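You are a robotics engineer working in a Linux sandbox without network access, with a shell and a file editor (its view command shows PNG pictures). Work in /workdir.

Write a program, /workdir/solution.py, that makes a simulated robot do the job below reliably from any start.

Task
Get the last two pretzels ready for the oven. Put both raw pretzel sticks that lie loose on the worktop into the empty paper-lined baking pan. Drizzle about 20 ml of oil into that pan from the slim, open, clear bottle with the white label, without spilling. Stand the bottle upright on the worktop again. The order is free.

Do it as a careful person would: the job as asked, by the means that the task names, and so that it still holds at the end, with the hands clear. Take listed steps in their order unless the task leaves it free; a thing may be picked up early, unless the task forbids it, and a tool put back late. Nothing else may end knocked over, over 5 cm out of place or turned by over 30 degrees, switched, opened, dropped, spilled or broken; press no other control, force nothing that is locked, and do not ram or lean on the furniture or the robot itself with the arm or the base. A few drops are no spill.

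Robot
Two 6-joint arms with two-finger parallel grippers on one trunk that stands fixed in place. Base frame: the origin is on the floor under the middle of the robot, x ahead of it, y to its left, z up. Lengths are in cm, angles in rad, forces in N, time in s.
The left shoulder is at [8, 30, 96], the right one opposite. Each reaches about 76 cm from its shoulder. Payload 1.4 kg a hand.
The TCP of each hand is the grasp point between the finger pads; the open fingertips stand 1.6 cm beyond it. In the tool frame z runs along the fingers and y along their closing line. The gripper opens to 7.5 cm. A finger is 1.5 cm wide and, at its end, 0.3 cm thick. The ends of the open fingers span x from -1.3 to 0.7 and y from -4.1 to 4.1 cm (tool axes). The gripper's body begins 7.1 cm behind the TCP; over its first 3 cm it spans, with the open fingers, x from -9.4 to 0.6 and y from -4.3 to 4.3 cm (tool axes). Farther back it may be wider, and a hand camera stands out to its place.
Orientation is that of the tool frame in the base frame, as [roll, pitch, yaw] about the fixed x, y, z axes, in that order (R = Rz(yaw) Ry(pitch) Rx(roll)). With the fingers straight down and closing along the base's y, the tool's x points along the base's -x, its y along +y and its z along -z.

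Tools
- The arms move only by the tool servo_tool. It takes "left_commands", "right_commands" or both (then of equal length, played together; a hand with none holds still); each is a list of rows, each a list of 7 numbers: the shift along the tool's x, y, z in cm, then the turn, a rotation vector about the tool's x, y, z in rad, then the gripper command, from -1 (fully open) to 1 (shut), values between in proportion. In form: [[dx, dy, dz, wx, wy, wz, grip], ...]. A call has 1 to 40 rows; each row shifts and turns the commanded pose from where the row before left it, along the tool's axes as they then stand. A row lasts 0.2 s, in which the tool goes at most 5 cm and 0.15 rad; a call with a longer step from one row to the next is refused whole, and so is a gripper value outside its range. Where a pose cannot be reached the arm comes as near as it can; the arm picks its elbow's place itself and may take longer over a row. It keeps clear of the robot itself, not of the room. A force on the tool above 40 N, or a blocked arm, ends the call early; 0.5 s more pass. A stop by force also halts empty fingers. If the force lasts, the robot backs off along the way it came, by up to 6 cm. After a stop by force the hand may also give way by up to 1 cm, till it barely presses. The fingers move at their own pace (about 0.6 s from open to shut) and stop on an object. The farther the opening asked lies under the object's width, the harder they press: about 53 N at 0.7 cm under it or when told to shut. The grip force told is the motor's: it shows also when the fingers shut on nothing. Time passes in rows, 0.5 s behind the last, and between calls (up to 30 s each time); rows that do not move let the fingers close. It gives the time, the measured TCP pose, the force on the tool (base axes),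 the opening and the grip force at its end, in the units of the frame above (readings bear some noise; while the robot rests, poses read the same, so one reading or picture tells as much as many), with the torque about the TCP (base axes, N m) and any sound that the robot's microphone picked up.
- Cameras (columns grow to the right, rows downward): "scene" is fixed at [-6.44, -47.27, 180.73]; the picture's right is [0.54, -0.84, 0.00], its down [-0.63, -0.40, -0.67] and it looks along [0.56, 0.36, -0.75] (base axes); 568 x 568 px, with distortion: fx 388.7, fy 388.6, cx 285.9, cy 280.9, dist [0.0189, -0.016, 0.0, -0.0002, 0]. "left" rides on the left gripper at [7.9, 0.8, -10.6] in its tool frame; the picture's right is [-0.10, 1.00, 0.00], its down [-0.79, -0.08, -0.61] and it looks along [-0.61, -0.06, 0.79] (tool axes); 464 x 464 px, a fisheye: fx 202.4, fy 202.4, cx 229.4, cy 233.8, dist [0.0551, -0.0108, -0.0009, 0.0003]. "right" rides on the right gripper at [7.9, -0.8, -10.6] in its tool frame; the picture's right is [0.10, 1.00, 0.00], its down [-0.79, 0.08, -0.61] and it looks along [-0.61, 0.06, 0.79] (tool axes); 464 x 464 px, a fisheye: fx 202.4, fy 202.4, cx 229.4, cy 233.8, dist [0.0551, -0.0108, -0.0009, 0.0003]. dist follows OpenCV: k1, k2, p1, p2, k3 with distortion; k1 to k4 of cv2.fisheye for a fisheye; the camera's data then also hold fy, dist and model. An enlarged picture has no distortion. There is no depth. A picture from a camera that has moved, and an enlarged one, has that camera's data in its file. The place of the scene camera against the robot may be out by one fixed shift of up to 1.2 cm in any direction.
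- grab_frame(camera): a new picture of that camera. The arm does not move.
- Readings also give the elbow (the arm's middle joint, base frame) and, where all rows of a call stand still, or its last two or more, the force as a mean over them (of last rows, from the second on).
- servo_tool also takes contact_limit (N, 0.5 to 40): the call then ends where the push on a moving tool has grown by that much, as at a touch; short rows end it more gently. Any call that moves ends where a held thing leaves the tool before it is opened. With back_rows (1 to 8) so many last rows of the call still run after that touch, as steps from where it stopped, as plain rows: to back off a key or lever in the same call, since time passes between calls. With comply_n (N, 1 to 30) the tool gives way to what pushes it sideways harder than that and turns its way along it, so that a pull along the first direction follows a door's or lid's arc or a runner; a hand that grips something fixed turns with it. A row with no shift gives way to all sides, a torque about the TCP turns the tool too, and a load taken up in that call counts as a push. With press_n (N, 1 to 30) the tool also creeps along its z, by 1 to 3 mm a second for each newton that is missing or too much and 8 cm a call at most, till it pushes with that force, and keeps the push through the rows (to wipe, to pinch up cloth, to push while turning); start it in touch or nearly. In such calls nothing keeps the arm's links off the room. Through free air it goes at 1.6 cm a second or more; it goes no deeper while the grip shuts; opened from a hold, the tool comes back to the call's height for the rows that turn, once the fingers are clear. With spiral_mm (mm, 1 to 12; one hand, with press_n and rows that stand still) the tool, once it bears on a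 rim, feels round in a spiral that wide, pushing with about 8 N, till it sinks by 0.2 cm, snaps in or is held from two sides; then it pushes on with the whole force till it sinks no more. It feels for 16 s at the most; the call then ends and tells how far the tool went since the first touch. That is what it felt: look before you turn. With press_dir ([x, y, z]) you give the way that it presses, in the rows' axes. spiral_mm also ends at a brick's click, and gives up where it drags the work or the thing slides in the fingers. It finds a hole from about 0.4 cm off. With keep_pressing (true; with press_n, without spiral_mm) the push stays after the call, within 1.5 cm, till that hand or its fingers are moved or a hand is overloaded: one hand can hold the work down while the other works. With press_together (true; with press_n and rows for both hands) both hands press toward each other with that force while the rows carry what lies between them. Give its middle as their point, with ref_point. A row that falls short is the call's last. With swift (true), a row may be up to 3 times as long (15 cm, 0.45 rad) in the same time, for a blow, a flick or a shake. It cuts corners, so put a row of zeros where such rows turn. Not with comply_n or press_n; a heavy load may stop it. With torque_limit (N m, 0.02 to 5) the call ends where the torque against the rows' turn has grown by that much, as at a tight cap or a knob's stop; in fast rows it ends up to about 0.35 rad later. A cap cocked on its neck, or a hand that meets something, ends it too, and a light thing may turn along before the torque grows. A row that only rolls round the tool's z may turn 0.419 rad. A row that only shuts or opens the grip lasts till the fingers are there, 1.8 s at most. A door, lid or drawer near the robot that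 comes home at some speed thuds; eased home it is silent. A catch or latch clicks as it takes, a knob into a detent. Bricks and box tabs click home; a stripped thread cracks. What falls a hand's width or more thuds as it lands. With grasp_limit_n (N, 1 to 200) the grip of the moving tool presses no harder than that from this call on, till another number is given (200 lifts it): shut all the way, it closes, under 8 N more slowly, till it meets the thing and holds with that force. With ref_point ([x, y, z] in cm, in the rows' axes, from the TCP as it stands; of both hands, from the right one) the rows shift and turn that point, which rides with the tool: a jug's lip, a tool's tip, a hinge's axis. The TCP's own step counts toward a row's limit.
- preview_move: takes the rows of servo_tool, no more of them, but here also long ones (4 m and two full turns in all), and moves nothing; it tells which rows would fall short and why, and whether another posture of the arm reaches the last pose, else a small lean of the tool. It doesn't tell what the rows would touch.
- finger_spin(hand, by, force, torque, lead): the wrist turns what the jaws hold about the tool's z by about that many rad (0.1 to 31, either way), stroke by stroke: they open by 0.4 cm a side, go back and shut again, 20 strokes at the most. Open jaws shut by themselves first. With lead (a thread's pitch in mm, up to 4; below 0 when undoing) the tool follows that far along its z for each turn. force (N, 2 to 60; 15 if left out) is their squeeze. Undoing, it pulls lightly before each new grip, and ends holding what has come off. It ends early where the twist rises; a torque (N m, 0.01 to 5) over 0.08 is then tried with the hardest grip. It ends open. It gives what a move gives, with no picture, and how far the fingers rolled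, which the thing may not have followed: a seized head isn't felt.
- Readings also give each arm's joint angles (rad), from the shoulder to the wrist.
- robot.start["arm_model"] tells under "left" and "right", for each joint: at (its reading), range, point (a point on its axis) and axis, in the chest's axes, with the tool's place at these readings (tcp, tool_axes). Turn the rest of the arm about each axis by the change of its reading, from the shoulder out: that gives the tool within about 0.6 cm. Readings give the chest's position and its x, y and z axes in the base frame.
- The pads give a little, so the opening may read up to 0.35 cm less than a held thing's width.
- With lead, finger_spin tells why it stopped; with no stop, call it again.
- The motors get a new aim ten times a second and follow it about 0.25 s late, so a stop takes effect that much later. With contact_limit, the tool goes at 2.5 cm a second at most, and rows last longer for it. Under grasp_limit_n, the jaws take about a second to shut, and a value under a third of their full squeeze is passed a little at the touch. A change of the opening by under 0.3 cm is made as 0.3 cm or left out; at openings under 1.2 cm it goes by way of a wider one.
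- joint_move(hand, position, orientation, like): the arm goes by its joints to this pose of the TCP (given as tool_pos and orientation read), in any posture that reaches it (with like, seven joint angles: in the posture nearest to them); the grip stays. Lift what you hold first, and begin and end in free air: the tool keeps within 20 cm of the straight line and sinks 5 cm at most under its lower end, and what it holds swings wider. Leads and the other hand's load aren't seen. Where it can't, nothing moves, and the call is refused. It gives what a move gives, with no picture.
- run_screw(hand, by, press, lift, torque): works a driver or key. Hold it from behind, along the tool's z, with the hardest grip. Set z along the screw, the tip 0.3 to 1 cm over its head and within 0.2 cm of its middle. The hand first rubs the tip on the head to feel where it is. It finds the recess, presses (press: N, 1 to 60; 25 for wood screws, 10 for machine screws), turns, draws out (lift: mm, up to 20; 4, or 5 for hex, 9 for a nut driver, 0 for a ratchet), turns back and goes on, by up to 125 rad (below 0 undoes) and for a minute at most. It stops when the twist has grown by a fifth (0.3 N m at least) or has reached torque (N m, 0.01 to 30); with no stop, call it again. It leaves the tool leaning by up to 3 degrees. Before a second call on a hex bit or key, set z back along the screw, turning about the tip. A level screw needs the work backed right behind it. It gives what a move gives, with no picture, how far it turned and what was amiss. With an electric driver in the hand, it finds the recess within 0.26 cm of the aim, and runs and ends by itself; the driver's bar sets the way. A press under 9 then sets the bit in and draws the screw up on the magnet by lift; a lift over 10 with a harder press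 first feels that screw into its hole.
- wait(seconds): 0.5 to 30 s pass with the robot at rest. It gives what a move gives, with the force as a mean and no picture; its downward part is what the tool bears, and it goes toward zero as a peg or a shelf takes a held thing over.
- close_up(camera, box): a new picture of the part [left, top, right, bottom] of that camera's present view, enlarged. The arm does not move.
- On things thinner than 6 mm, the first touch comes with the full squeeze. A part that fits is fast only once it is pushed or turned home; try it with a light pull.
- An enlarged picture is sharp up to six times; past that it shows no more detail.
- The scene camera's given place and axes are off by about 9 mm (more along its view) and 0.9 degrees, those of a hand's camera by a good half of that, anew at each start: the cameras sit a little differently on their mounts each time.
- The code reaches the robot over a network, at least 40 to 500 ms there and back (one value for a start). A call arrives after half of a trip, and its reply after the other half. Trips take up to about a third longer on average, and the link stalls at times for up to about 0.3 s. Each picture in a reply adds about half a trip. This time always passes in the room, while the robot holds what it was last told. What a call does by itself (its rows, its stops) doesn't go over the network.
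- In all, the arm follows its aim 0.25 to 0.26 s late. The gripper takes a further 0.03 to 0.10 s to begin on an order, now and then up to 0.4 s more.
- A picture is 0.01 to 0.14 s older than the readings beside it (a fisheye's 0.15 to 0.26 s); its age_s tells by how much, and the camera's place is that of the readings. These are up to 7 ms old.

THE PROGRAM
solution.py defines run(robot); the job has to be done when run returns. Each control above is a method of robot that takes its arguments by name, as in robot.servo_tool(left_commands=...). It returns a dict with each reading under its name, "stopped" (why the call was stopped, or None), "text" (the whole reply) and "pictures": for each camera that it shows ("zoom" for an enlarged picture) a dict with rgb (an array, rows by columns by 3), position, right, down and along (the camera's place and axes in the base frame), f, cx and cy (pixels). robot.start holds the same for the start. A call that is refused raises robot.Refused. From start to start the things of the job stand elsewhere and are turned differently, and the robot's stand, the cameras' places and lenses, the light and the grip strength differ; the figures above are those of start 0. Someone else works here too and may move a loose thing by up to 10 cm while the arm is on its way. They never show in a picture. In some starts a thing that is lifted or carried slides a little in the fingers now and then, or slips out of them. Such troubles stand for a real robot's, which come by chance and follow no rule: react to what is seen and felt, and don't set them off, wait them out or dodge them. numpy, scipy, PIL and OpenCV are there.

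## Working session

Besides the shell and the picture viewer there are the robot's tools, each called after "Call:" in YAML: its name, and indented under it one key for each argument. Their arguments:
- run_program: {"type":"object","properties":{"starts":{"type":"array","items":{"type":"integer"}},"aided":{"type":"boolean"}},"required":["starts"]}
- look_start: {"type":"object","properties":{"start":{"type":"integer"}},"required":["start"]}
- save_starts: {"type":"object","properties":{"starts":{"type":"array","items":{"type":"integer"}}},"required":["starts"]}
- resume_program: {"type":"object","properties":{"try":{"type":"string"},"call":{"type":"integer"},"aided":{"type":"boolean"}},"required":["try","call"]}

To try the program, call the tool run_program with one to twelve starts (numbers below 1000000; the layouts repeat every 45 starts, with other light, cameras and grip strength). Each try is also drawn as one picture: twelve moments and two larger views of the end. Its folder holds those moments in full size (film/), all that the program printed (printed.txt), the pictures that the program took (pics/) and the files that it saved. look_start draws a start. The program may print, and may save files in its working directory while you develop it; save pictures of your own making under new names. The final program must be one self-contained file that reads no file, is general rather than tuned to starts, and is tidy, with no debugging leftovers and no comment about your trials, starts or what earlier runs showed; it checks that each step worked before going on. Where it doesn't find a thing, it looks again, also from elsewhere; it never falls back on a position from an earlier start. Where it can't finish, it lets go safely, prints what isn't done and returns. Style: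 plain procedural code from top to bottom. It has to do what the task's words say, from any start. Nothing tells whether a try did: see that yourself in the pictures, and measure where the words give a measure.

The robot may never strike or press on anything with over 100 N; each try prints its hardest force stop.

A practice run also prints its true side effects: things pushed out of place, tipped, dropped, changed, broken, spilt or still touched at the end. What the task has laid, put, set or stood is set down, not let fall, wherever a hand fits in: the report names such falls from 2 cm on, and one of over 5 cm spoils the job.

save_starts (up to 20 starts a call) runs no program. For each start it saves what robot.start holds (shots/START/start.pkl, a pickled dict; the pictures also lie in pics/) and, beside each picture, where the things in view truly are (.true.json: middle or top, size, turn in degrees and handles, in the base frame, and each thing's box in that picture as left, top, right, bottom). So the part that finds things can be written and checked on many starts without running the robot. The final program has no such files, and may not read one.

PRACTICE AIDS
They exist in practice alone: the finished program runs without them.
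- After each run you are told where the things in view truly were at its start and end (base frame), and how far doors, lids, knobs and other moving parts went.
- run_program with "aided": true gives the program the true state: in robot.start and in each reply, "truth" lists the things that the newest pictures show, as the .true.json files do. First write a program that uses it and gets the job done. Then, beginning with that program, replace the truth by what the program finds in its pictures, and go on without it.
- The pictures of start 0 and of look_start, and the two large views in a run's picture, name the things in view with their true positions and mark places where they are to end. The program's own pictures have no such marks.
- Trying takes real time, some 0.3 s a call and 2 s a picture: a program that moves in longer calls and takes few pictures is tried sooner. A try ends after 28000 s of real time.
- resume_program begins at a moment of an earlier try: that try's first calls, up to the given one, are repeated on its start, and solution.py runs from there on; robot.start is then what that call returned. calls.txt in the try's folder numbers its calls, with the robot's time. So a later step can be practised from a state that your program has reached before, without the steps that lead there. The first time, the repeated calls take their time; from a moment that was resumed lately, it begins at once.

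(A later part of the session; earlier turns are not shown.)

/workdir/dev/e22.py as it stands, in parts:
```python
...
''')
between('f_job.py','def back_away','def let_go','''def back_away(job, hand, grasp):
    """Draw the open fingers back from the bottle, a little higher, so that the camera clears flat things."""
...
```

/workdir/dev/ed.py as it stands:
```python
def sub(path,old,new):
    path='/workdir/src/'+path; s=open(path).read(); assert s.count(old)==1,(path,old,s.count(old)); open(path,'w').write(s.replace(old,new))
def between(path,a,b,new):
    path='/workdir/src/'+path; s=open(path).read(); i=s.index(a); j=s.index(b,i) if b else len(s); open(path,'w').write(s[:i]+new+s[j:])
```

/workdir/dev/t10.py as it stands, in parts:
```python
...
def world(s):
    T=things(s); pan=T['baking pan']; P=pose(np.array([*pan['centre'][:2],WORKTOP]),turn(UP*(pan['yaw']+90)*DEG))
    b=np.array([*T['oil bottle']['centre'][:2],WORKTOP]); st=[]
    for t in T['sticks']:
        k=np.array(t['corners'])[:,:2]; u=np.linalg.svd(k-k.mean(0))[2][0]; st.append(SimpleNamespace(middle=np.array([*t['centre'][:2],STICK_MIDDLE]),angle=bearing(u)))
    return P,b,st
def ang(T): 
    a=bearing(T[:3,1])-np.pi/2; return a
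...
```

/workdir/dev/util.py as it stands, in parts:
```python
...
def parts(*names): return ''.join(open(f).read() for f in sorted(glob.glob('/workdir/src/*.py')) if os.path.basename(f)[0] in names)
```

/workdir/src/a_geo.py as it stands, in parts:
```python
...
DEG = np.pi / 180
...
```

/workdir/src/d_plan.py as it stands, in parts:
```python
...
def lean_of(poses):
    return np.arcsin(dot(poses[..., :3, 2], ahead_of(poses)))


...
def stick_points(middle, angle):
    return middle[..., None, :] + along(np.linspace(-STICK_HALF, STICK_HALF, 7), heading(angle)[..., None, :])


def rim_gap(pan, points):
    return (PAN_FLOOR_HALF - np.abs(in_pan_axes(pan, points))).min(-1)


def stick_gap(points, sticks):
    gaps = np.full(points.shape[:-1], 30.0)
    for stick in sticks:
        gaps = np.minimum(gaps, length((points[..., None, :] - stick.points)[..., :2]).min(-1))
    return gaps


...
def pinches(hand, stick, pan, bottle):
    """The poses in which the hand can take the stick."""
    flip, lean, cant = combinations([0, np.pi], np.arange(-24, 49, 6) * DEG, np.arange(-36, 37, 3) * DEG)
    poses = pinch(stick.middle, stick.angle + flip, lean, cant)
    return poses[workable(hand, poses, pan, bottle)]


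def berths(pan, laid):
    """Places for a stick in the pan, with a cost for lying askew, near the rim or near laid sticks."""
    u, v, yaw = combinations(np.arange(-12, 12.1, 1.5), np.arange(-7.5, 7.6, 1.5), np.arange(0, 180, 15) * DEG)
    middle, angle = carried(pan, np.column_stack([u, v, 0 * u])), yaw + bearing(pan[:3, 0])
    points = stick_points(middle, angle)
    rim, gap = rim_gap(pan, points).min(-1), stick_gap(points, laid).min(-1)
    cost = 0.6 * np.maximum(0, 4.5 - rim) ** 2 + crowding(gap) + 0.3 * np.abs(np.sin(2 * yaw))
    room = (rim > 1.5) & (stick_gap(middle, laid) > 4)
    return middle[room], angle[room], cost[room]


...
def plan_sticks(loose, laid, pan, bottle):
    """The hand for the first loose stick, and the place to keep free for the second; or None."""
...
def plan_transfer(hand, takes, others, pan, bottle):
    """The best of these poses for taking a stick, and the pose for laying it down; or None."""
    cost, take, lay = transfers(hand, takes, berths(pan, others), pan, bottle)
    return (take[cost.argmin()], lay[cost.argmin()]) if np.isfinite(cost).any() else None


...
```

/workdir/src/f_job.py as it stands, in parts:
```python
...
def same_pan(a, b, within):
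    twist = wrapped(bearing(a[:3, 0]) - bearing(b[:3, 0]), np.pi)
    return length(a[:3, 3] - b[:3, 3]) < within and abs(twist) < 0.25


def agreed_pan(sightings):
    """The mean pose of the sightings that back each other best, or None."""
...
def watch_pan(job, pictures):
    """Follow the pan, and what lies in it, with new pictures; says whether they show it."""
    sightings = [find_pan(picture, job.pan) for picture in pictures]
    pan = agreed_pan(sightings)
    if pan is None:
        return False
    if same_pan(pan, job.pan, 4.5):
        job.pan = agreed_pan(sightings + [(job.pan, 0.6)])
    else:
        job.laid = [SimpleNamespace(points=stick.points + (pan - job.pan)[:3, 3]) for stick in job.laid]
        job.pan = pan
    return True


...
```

```bash
cd /workdir/dev && cat k13.py | head -50; echo ----; cat t10.py | head -40; echo ---; cat mv.py | head -30
```

```text
import sys; sys.path.insert(0,'/workdir/dev')
from t10 import *
exec(parts('e','f'))
for s in range(int(sys.argv[1]),45,2):
    P,b,st=world(s); laid=[]; out=''; bad=False
    for n,k in enumerate(st):
        pl=plan_sticks(st[n:],laid,P,b)
        if pl is None: out+=' | NONE'; bad=True; continue
        h,kept=pl; G,D=plan_transfer(h,pinches(h,k,P,b),laid+kept,P,b)
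        pts=stick_points(D[:3,3],ang(D)); gap=stick_gap(pts,laid).min()
        laid.append(SimpleNamespace(points=pts))
        A,B=raised(h,G,P,b,CARRY_HEIGHT),raised(h,laying(D),P,b,CARRY_HEIGHT); ro=plan_route(h,A,B,P,b); D=shifted(D,.8*UP)
        way=np.concatenate([straight(G,A),ro,straight(B,laying(D)),timed(lambda s:laying(D,s),2.)]); ok=fits(h,way,P,b,.02)
        out+=' | %s l%.0f>%.0f c%.0f>%.0f e%.2f sw%.0f,%.0f g%.0f%s'%(h[0],lean_of(G)/DEG,lean_of(D)/DEG,np.arcsin(G[2,1])/DEG,np.arcsin(D[2,1])/DEG,joints(h,G)[2],length(turn_between(A,G))/DEG,length(turn_between(B,D))/DEG,gap,'' if ok.all() else ' BAD%d'%(~ok).sum())
        bad|=(not ok.all()) or abs(G[2,1])>.3 or joints(h,G)[2]<.7 or gap<6
    g=plan_side_grasp(b,P,laid)
    if bad or not g or length(b-arm_base(g[0]))>68: print(s,out,g and '%s d%.0f'%(g[0],length(b-arm_base(g[0]))))
----
import sys; sys.path.insert(0,'dev')
from util import *; import time
exec(parts('a','b','c','d'))
def world(s):
    T=things(s); pan=T['baking pan']; P=pose(np.array([*pan['centre'][:2],WORKTOP]),turn(UP*(pan['yaw']+90)*DEG))
    b=np.array([*T['oil bottle']['centre'][:2],WORKTOP]); st=[]
    for t in T['sticks']:
        k=np.array(t['corners'])[:,:2]; u=np.linalg.svd(k-k.mean(0))[2][0]; st.append(SimpleNamespace(middle=np.array([*t['centre'][:2],STICK_MIDDLE]),angle=bearing(u)))
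    return P,b,st
def ang(T): 
    a=bearing(T[:3,1])-np.pi/2; return a
if __name__=='__main__':
  for V,t in((76.3,93.3),(76.3,93.9),(76,95.3),(72,95.3)):
    t*=DEG; print(V,solve(lambda L:volume_below(t,L)-V,-6,6)-(20.7*np.cos(t)-1.05*np.sin(t)))
  for s in map(int,sys.argv[1:]) if sys.argv[1:] else range(45):
    P,b,st=world(s); laid=[]; out=''; t0=time.time()
    for n,k in enumerate(st):
        r=plan_sticks(st[n:],laid,P,b)
        if not r: out+=' NONE'; continue
        h,kept=r; G,D=plan_transfer(h,pinches(h,k,P,b),laid+kept,P,b)
        gap=stick_gap(stick_points(D[:3,3],ang(D)),laid).min()
        laid.append(SimpleNamespace(middle=D[:3,3],angle=ang(D)))
        A,B=raised(h,G,P,b),raised(h,D,P,b)
        ro=plan_route(h,A,B,P,b); ok=fits(h,np.concatenate([straight(A,G),straight(B,shifted(D,.7*UP)),ro]),P,b,.02).all()
        out+=' | %s l%.0f c%.0f->%s y%.0f l%.0f c%.0f rim%.1f g%.0f n%d%s'%(h[0],lean_of(G)/DEG,np.arcsin(G[2,1])/DEG,in_pan_axes(P,D[:3,3]).round().astype(int),wrapped(ang(D)-bearing(P[:3,0]),np.pi)/DEG,lean_of(D)/DEG,np.arcsin(D[2,1])/DEG,rim_gap(P,stick_points(laid[-1].middle,laid[-1].angle)).min(),gap,len(ro),'' if ok else ' BAD')
    r=plan_side_grasp(b,P,laid)
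    if r:
        h,az,dip=r; G=side_grasp(b,az,dip); held=np.linalg.inv(G)@pose(b,turn(az*UP)); sp=plan_spout(h,held,P,laid)
        ro=plan_route(h,lookout(h,0.),stood_off(G,STAND_OFF),P,b)
        ok=fits(h,straight(shifted(G,5.5*UP),pouring(sp,np.array(0.))@np.linalg.inv(held)),P,slack=.05).all()
        out+='' if h=='right' and dip>.3 and ok else ' || %s sk%.0f dip%.0f spot%s side%d az%.0f n%d %s'%(h[0],(az-bearing(b-arm_base(h)))/DEG,dip/DEG,in_pan_axes(P,sp.spot).round().astype(int),sp.side,sp.azimuth/DEG,len(ro),'' if ok and fits(h,ro[:-4],P,b,0).all() else 'BAD%d'%ok)
    else: out+=' || NONE'
    print(s,out,'%.1fs'%(time.time()-t0))
---
from lg import *
for run in sorted(d.split('/')[-2] for d in glob.glob('/workdir/runs/%s/log.pkl'%sys.argv[1])):
    L=log(run); last={}; first={}; out=[]
    for e in L:
        if e['f'] not in('order','start'): continue
        r=e['r']
        for t in r.get('truth',[]):
            n=t['name']
            if n not in('parchment sheet','baking pan'): continue
            c=np.array(t['centre'])
            first.setdefault(n,c)
            if n in last and length(c-last[n])>0.7:
                hand='left' if 'left_commands' in e['k'] else 'right'; T=tool_of(e,hand)
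                out.append('%d %s %s %s%s'%(e['n'],n[:5],[b for b in e['by'] if b not in('follow','persist')][-2:],c-last[n],' z%.0f'%(T[2,3]-WORKTOP)))
            if n not in last or length(c-last[n])>0.7: last[n]=c
    print(run,{n[:5]:np.round(last[n]-first[n],1).tolist() for n in last}); 
    if len(sys.argv)>2: print('   '+'\n   '.join(out))
```

```bash
cd /workdir/dev && cat > k14.py <<'E'
import sys; sys.path.insert(0,'/workdir/dev')
from t10 import *
import t10
W,R0=float(sys.argv[1]),float(sys.argv[2])
src=parts('d').replace('0.6 * np.maximum(0, 4.5 - rim)','%f * np.maximum(0, %f - rim)'%(W,R0))
exec(src); exec(parts('e','f'))
for s in [0,5,6,7,10,14,18,27,29,30,39,42]:
    P,b,st=world(s); out=''
    for order_ in (st,st[::-1]):
      laid=[]
      for n,k in enumerate(order_):
        pl=plan_sticks(order_[n:],laid,P,b)
        if pl is None: out+=' | NONE'; continue
        h,kept=pl; G,D=plan_transfer(h,pinches(h,k,P,b),laid+kept,P,b)
        pts=stick_points(D[:3,3],ang(D)); gap=stick_gap(pts,laid).min()
        laid.append(SimpleNamespace(points=pts))
        out+=' | %s c%.0f l%.0f r%.1f%s'%(h[0],np.arcsin(D[2,1])/DEG,(lean_of(D)-lean_of(G))/DEG,rim_gap(P,pts).min(),' g%.0f'%gap if n else '')
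      out+=' ||'
    print(s,out)
E
(python3 k14.py 0.6 4.5 > /tmp/a.txt 2>&1 &) ; python3 k14.py 1.0 5.5 > /tmp/b.txt 2>&1; sleep 5; cat /tmp/a.txt; echo; cat /tmp/b.txt
```

```text
0  | r c-3 l-2 r3.8 | r c-3 l-2 r3.5 g12 || | r c-3 l-2 r3.5 | r c-3 l-2 r3.8 g12 ||
5  | r c-3 l-2 r6.8 | r c-0 l-2 r4.5 g9 || | r c-0 l-2 r4.5 | r c-3 l-2 r6.8 g9 ||
6  | r c-2 l3 r5.7 | l c-20 l-2 r3.7 g8 || | l c-20 l-2 r3.7 | r c-2 l3 r5.7 g8 ||
7  | r c3 l-3 r4.6 | r c-4 l-9 r4.5 g9 || | r c-2 l-9 r7.5 | r c-5 l-3 r5.3 g9 ||
10  | r c-1 l-2 r5.7 | l c24 l-5 r3.8 g9 || | l c-9 l-4 r3.7 | r c7 l-3 r4.4 g8 ||
14  | r c1 l-3 r4.5 | r c-2 l-3 r6.4 g9 || | r c-2 l-3 r6.4 | r c1 l-3 r4.5 g9 ||
18  | r c-3 l-2 r6.8 | r c-0 l-2 r4.5 g9 || | r c-0 l-2 r4.5 | r c-3 l-2 r6.8 g9 ||
27  | r c-3 l-2 r6.8 | r c-0 l-2 r4.5 g9 || | r c-0 l-2 r4.5 | r c-3 l-2 r6.8 g9 ||
29  | r c-2 l3 r5.7 | l c-20 l-2 r3.7 g8 || | l c-20 l-2 r3.7 | r c-2 l3 r5.7 g8 ||
30  | r c-2 l-3 r4.5 | r c-3 l-2 r5.3 g11 || | r c-3 l-2 r5.3 | r c-2 l-3 r4.5 g11 ||
39  | r c-1 l-9 r5.9 | r c-7 l-3 r6.1 g9 || | r c-5 l-2 r6.1 | r c2 l-9 r4.5 g9 ||
42  | r c-7 l-3 r6.1 | r c-1 l-2 r4.5 g9 || | r c-2 l-2 r6.0 | r c-7 l-2 r9.1 g9 ||

0  | r c-16 l-6 r5.0 | r c-11 l-4 r4.9 g8 || | r c-11 l-4 r4.9 | r c-16 l-6 r5.0 g8 ||
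5  | r c-2 l-2 r5.3 | r c1 l-2 r6.0 g9 || | r c1 l-2 r6.0 | r c-3 l-2 r6.1 g8 ||
6  | r c-1 l-2 r5.7 | l c-30 l-2 r5.3 g10 || | l c-30 l-2 r5.3 | r c-1 l-2 r5.7 g10 ||
7  | r c5 l-3 r6.1 | r c-3 l-9 r6.0 g9 || | r c-2 l-9 r7.3 | r c6 l-3 r6.2 g9 ||
10  | r c-1 l-2 r5.7 | l c-19 l-1 r5.2 g7 || | l c-19 l-1 r5.2 | r c8 l-3 r5.9 g9 ||
14  | r c2 l-3 r6.0 | r c-2 l-3 r6.8 g8 || | r c-2 l-3 r6.8 | r c2 l-3 r6.0 g8 ||
18  | r c-2 l-2 r5.3 | r c1 l-2 r6.0 g9 || | r c1 l-2 r6.0 | r c-3 l-2 r6.1 g8 ||
27  | r c-2 l-2 r5.3 | r c1 l-2 r6.0 g9 || | r c1 l-2 r6.0 | r c-3 l-2 r6.1 g8 ||
29  | r c-1 l-2 r5.7 | l c-30 l-2 r5.3 g10 || | l c-30 l-2 r5.3 | r c-1 l-2 r5.7 g10 ||
30  | r c-1 l-3 r6.0 | r c-3 l-2 r5.3 g9 || | r c-3 l-2 r5.3 | r c-1 l-3 r6.0 g9 ||
39  | r c-2 l-9 r6.1 | r c-8 l-3 r6.1 g9 || | r c-6 l-2 r6.1 | r c0 l-9 r6.0 g9 ||
42  | r c-7 l-2 r9.1 | r c-2 l-2 r6.0 g9 || | r c-2 l-2 r6.0 | r c-7 l-2 r9.1 g9 ||
```

```bash
cd /workdir/dev && python3 - <<'E'
from ed import *
sub('f_job.py','''    """Follow the pan, and what lies in it, with new pictures; says whether they show it."""
''','''    """Follow the pan, and what lies in it, with new pictures; says whether they show it.

    A small shift seen after a stick has been laid is taken for the paper's, not the pan's.
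    """
''')
sub('f_job.py','''    if same_pan(pan, job.pan, 4.5):
        job.pan = agreed_pan(sightings + [(job.pan, 0.6)])
    else:
        job.laid = [SimpleNamespace(points=stick.points + (pan - job.pan)[:3, 3]) for stick in job.laid]
        job.pan = pan
''','''    if not same_pan(pan, job.pan, 4.5):
        job.laid = [SimpleNamespace(points=stick.points + (pan - job.pan)[:3, 3]) for stick in job.laid]
        job.pan = pan
    elif not job.laid:
        job.pan = agreed_pan(sightings + [(job.pan, 0.6)])
''')
E
cd /workdir && ./mk.sh final && python3 dev/unused.py && grep -n "truth\|pickle\|open(" solution.py; cat src/b_vis.py | sed -n 1,232p
```

```text
1614 solution.py
unused top ['run']
dups []
long []
# ---------------------------------------------------------------- pictures

def camera_pose(picture):
    axes = np.column_stack([picture["right"], picture["down"], picture["along"]])
    return pose(np.asarray(picture["position"], float), axes)


def project(picture, points):
    """Pixels of base frame points, and whether they fall within the picture."""
    camera = camera_pose(picture)
    x, y, z = np.moveaxis((points - camera[:3, 3]) @ camera[:3, :3], -1, 0)
    k = picture.get("dist")
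    if picture.get("model") == "fisheye":
        radius = np.hypot(x, y) + 1e-9
        angle = np.arctan2(radius, z)
        scale = angle * np.polyval([k[3], k[2], k[1], k[0], 1], angle ** 2) / radius
        x, y, seen = x * scale, y * scale, angle < 1.03
    else:
        x, y = x / np.maximum(z, 1e-3), y / np.maximum(z, 1e-3)
        square = x * x + y * y
        seen = (z > 0) & (square < 2)
        if k is not None:
            scale = np.polyval([k[4], k[1], k[0], 1], np.minimum(square, 2))
            x, y = x * scale, y * scale
    pixels = np.stack([picture["f"] * x + picture["cx"], picture.get("fy", picture["f"]) * y + picture["cy"]], -1)
    return pixels, seen & (pixels > 1).all(-1) & (pixels < np.array(picture["rgb"].shape[1::-1]) - 2).all(-1)


def sample(picture, image, points):
    """The image's values at a table of base frame points, and whether they are in view."""
    pixels, seen = project(picture, points)
    return cv2.remap(image, np.clip(pixels, -1, 4000).astype(np.float32), None, cv2.INTER_LINEAR), seen


def log_colours(picture, blur, erase=0):
    """Log colours, so that differences don't depend on the light; dark print up to erase px is removed."""
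    image = np.log(picture["rgb"].astype(np.float32) + 12)
    if erase > 1:
        image = cv2.morphologyEx(image, cv2.MORPH_CLOSE, disc(erase))
    return cv2.GaussianBlur(image, (0, 0), blur)


def disc(size):
    return cv2.getStructuringElement(cv2.MORPH_ELLIPSE, (int(size) | 1,) * 2)


def yellow(colours):
    return (colours[..., 0] + colours[..., 1]) / 2 - colours[..., 2]


def pink(colours):
    """Sets the paper apart from the worktop, in warm light as in cold."""
    return colours[..., 0] - 1.6 * colours[..., 1] + 0.6 * colours[..., 2]


def ground_grid(height, cell):
    x, y = np.meshgrid(np.arange(15, 95, cell), np.arange(-85, 85, cell), indexing="ij")
    return np.dstack([x, y, np.full_like(x, height)])


def worktop_white(picture, image):
    """The log colour of the pale surfaces around the robot."""
    colours, seen = sample(picture, image, ground_grid(WORKTOP, 2.0)[5:-8])
    colours = colours[seen] if seen.sum() > 20 else image.reshape(-1, 3)
    return np.median(colours[colours[:, 2] >= np.percentile(colours[:, 2], 65)], axis=0)


def search(score, mean, spread, rounds=8, count=300):
    """Climb to the best score by drawing ever closer around the best guesses."""
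    random = np.random.default_rng(0)
    mean, cover = np.array(mean, float), np.diag(np.square(spread))
    for _ in range(rounds):
        guesses = random.multivariate_normal(mean, cover, count)
        guesses[0] = mean
        best = guesses[np.argsort(-score(guesses))[:count // 10]]
        cover = 0.25 * cover + 0.375 * ((best - mean).T @ (best - mean) / len(best) + np.cov(best.T))
        mean = best.mean(0)
    return mean, float(score(mean[None])[0])


def straight_edges(picture):
    """The rays to both ends of each straight edge in a fisheye picture, apart from those of the gripper."""
    grey = cv2.cvtColor(np.sqrt(picture["rgb"] * 255.0).astype(np.uint8), cv2.COLOR_RGB2GRAY)
    ends = cv2.createLineSegmentDetector().detect(grey)[0]
    ends = np.reshape([] if ends is None else ends, (-1, 2, 2)) - [picture["cx"], picture["cy"]]
    flat, angles = ends / [picture["f"], picture["fy"]], np.linspace(0, 1.3, 300)
    angle = np.interp(length(flat), angles * np.polyval([*picture["dist"][::-1], 1], angles ** 2), angles)
    rays = np.dstack([along(np.sin(angle), unit(flat)), np.cos(angle)])
    middle = rays.mean(1)
    keep = (length(rays[:, 0] - rays[:, 1]) > 0.05) & (middle[:, 2] > 0.48)
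    keep &= (middle[:, 1] < -0.15) | (np.abs(middle[:, 0]) > 0.62)
    return rays[keep] @ camera_pose(picture)[:3, :3].T


def plumb_line(pictures):
    """The true vertical as a hand's camera sees it, from the room's square edges; and how much edge backs it."""
    a, b = np.moveaxis(np.concatenate([straight_edges(picture) for picture in pictures]), 1, 0)
    size, normal, middle = length(a - b), unit(np.cross(a, b)), unit(a + b)

    def room(g):
        return turn(g * [1, 1, 0]) @ turn(g * UP)

    def score(g, blur):
        axes = room(g)
        off = ((normal @ axes) ** 2 / np.maximum(1 - (middle @ axes) ** 2, 0.05)).min(-1)
        return np.exp(-0.5 * off / (blur ** 2 + (0.0015 / size) ** 2)) @ size

    guesses = np.column_stack(combinations(np.arange(-8, 9, 2), np.arange(-8, 9, 2), np.arange(-44, 45, 2))) * DEG
    guess, _ = search(lambda g: score(g, 0.015), guesses[score(guesses, 0.025).argmax()], [0.03] * 3, 5, 150)
    guess, support = search(lambda g: score(g, 0.007), guess, [0.01] * 3, 5, 150)
    return room(guess) @ UP, support / len(pictures)


# ---------------------------------------------------------------- finding the pan

def paper_outline(inset):
    """Points along the paper's four sides, in the pan's axes."""
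    (a, b), s, t = PAPER_HALF - inset, np.linspace(-17, 17, 10), np.linspace(-10.5, 10.5, 10)
    return np.array([[u, v, 0] for v in (-b, b) for u in s] + [[u, v, 0] for u in (-a, a) for v in t])


def paper_layers(picture):
    """How pink each pixel is, whether it is pale, and whether it may show paper or worktop at all."""
    image = log_colours(picture, 1.5)
    colours = image - worktop_white(picture, image)
    lit = colours.mean(-1) > -0.6
    tint = np.where(lit, np.maximum(yellow(colours), -0.03), 2).astype(np.float32)
    dough = (cv2.morphologyEx(tint, cv2.MORPH_TOPHAT, np.ones((81, 81))) > 0.11) & (tint < 0.45)
    free = cv2.dilate(dough.astype(np.uint8), disc(5)) == 0
    pale = lit & free & (np.abs(yellow(colours)) < 0.27) & (np.abs(pink(colours)) < 0.11)
    return np.dstack([np.clip(pink(colours), -0.1, 0.1), pale, free]).astype(np.float32)


def paper_score(picture, layers, poses, gap):
    """How well sheets at these poses match an evenly pink patch: in all, and side by side."""
    u, v = combinations(np.linspace(-15, 15, 5), np.linspace(-9, 9, 4))
    face, seen = sample(picture, layers, carried(poses, np.column_stack([u, v, 0 * u])))
    weight = face[..., 1] * seen + 1e-3
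    tint = np.average(face[..., 0], 1, weight)[:, None]
    uneven = np.average(np.abs(face[..., 0] - tint), 1, weight)
    foreign = ((face[..., 2] - face[..., 1]) * seen).mean(1)
    inner, seen_in = sample(picture, layers, carried(poses, paper_outline(gap)))
    outer, seen_out = sample(picture, layers, carried(poses, paper_outline(-gap)))
    paper_in, paper_out = (s[..., 1] * (1 + np.tanh((s[..., 0] - tint + 0.016) / 0.012)) / 2 for s in (inner, outer))
    border = paper_in * (outer[..., 1] - paper_out + 0.4 * (outer[..., 2] - outer[..., 1])) * seen_in * seen_out
    wrong = (inner[..., 1] - paper_in) * seen_in + paper_out * seen_out
    sides = (border - 0.4 * wrong).reshape(len(poses), 4, -1).mean(-1)
    return sides.mean(1) - 0.25 * foreign - 8 * uneven, sides


def find_pan(picture, near=None):
    """The pan's pose (x along its length) and how sure that is, from 0 to 1."""
    layers = paper_layers(picture)
    x, y, yaw = combinations(np.arange(32, 76, 2.5), np.arange(-55, 56, 2.5), np.arange(0, 180, 9) * DEG)
    if near is not None:
        close = np.hypot(x - near[0, 3], y - near[1, 3]) < 15
        close &= np.abs(wrapped(yaw - bearing(near[:3, 0]), np.pi)) < 0.6
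        x, y, yaw = x[close], y[close], yaw[close]
    eye = camera_pose(picture)[:3, 3]
    sway = 3 * DEG if picture.get("model") == "fisheye" else 0.7 * DEG

    def placed(g):
        """Sheets at x, y, yaw, as they appear to a camera that is out of level."""
        out_of_level = turn(np.column_stack([g[:, 3], g[:, 4], 0 * g[:, 0]]))
        middle = np.column_stack([g[:, 0], g[:, 1], np.full(len(g), PAPER_EDGE)]) - eye
        return pose(eye + (out_of_level @ middle[..., None])[..., 0], out_of_level @ turn(along(g[:, 2], UP)))

    def score(g, gap):
        return paper_score(picture, layers, placed(g), gap)[0] - 0.01 * dot(g[:, 3:], g[:, 3:]) / sway ** 2

    guesses = np.column_stack([x, y, yaw, 0 * x, 0 * x])
    scores, fits_found = score(guesses, 3.0), []
    for _ in range(3):
        guess = guesses[scores.argmax()]
        scores[(length(guesses[:, :2] - guess[:2]) < 12) & (np.abs(wrapped(yaw - guess[2], np.pi)) < 0.6)] = -9
        fits_found.append(search(lambda g: score(g, 2.2), guess, [4, 4, 0.1, sway, sway], 7, 200))
    guess, _ = max(fits_found, key=lambda fit: fit[1])
    guess, _ = search(lambda g: score(g, 1.2), guess, [1.5, 1.5, 0.03, sway / 2, sway / 2], 6, 200)
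    sure, sides = paper_score(picture, layers, placed(guess[None]), 1.8)
    pinned = min(sides[0, :2].max(), sides[0, 2:].max()) > 0.25
    return pose(np.array([guess[0], guess[1], WORKTOP]), turn(guess[2] * UP)), max(float(sure[0]), 0) * pinned


# ---------------------------------------------------------------- finding the sticks

def find_dough(picture):
    """Dough-coloured patches on the worktop; "odd" tells how unlike a straight stick each is.

    Where the picture's border cuts a patch short, its middle is reckoned from the end that is in view.
    """
    cell = 0.4
    image = log_colours(picture, 0.7)
    grid = ground_grid(STICK_MIDDLE, cell)
    colours, seen = sample(picture, image, grid)
    colours = cv2.GaussianBlur(colours - worktop_white(picture, image).astype(np.float32), (0, 0), 0.8)
    lit = seen & (colours.mean(-1) > -0.8)
    tint = np.where(lit, yellow(colours), 2).astype(np.float32)
    excess = np.where(lit, tint - cv2.morphologyEx(tint, cv2.MORPH_OPEN, disc(9 / cell)), 0)
    hue = (colours[..., 0] - colours[..., 1]) / np.maximum(colours[..., 1] - colours[..., 2], 0.01)
    dough = (excess > 0.11) & (tint < 0.85) & (hue < 0.75)
    dough = cv2.morphologyEx(dough.astype(np.uint8), cv2.MORPH_OPEN, disc(1.2 / cell))
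    count, labels, stats, _ = cv2.connectedComponentsWithStats(dough)
    border, patches = cv2.dilate((~seen).astype(np.uint8), disc(5)) > 0, []
    for label in range(1, count):
        area = stats[label, cv2.CC_STAT_AREA] * cell ** 2
        if not 8 < area < 160:
            continue
        blob = labels == label
        points = grid[blob]
        direction = np.linalg.eigh(np.cov(points.T))[1][:, -1]
        lengthwise = points @ direction
        ends = np.percentile(lengthwise, [0.5, 99.5])
        span = ends[1] - ends[0]
        odd = (((span - 2 * STICK_HALF) / 3) ** 2 + ((area / span - 2.9) / 1.2) ** 2
               + ((np.median(excess[blob]) - 0.19) / 0.055) ** 2 + ((np.median(hue[blob]) - 0.38) / 0.12) ** 2)
        centre, cut = ends.mean(), lengthwise[border[blob]]
        if len(cut):
            centre += np.sign(cut.mean() - centre) * max(0, STICK_HALF - span / 2)
        middle = points[np.abs(lengthwise - np.clip(centre, *ends)) < 2.5].mean(0)
        patches.append(SimpleNamespace(middle=middle + (centre - middle @ direction) * direction, area=area,
                                       angle=bearing(direction), points=points[::len(points) // 25], odd=odd))
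    return patches


def dough_clings(picture, gripper, place):
    """Whether dough reaches from one of the fully open fingertips down toward the place."""
    image = log_colours(picture, 1.0)
    tips = carried(gripper, [[0, -3.5, 1.6], [0, 3.5, 1.6]])
    colours, _ = sample(picture, image, tips[:, None] + along(np.linspace(0.5, 3.5, 12), unit(place - tips)[:, None]))
    return (yellow(colours - worktop_white(picture, image)) > 0.11).mean(1).max() > 0.8
```

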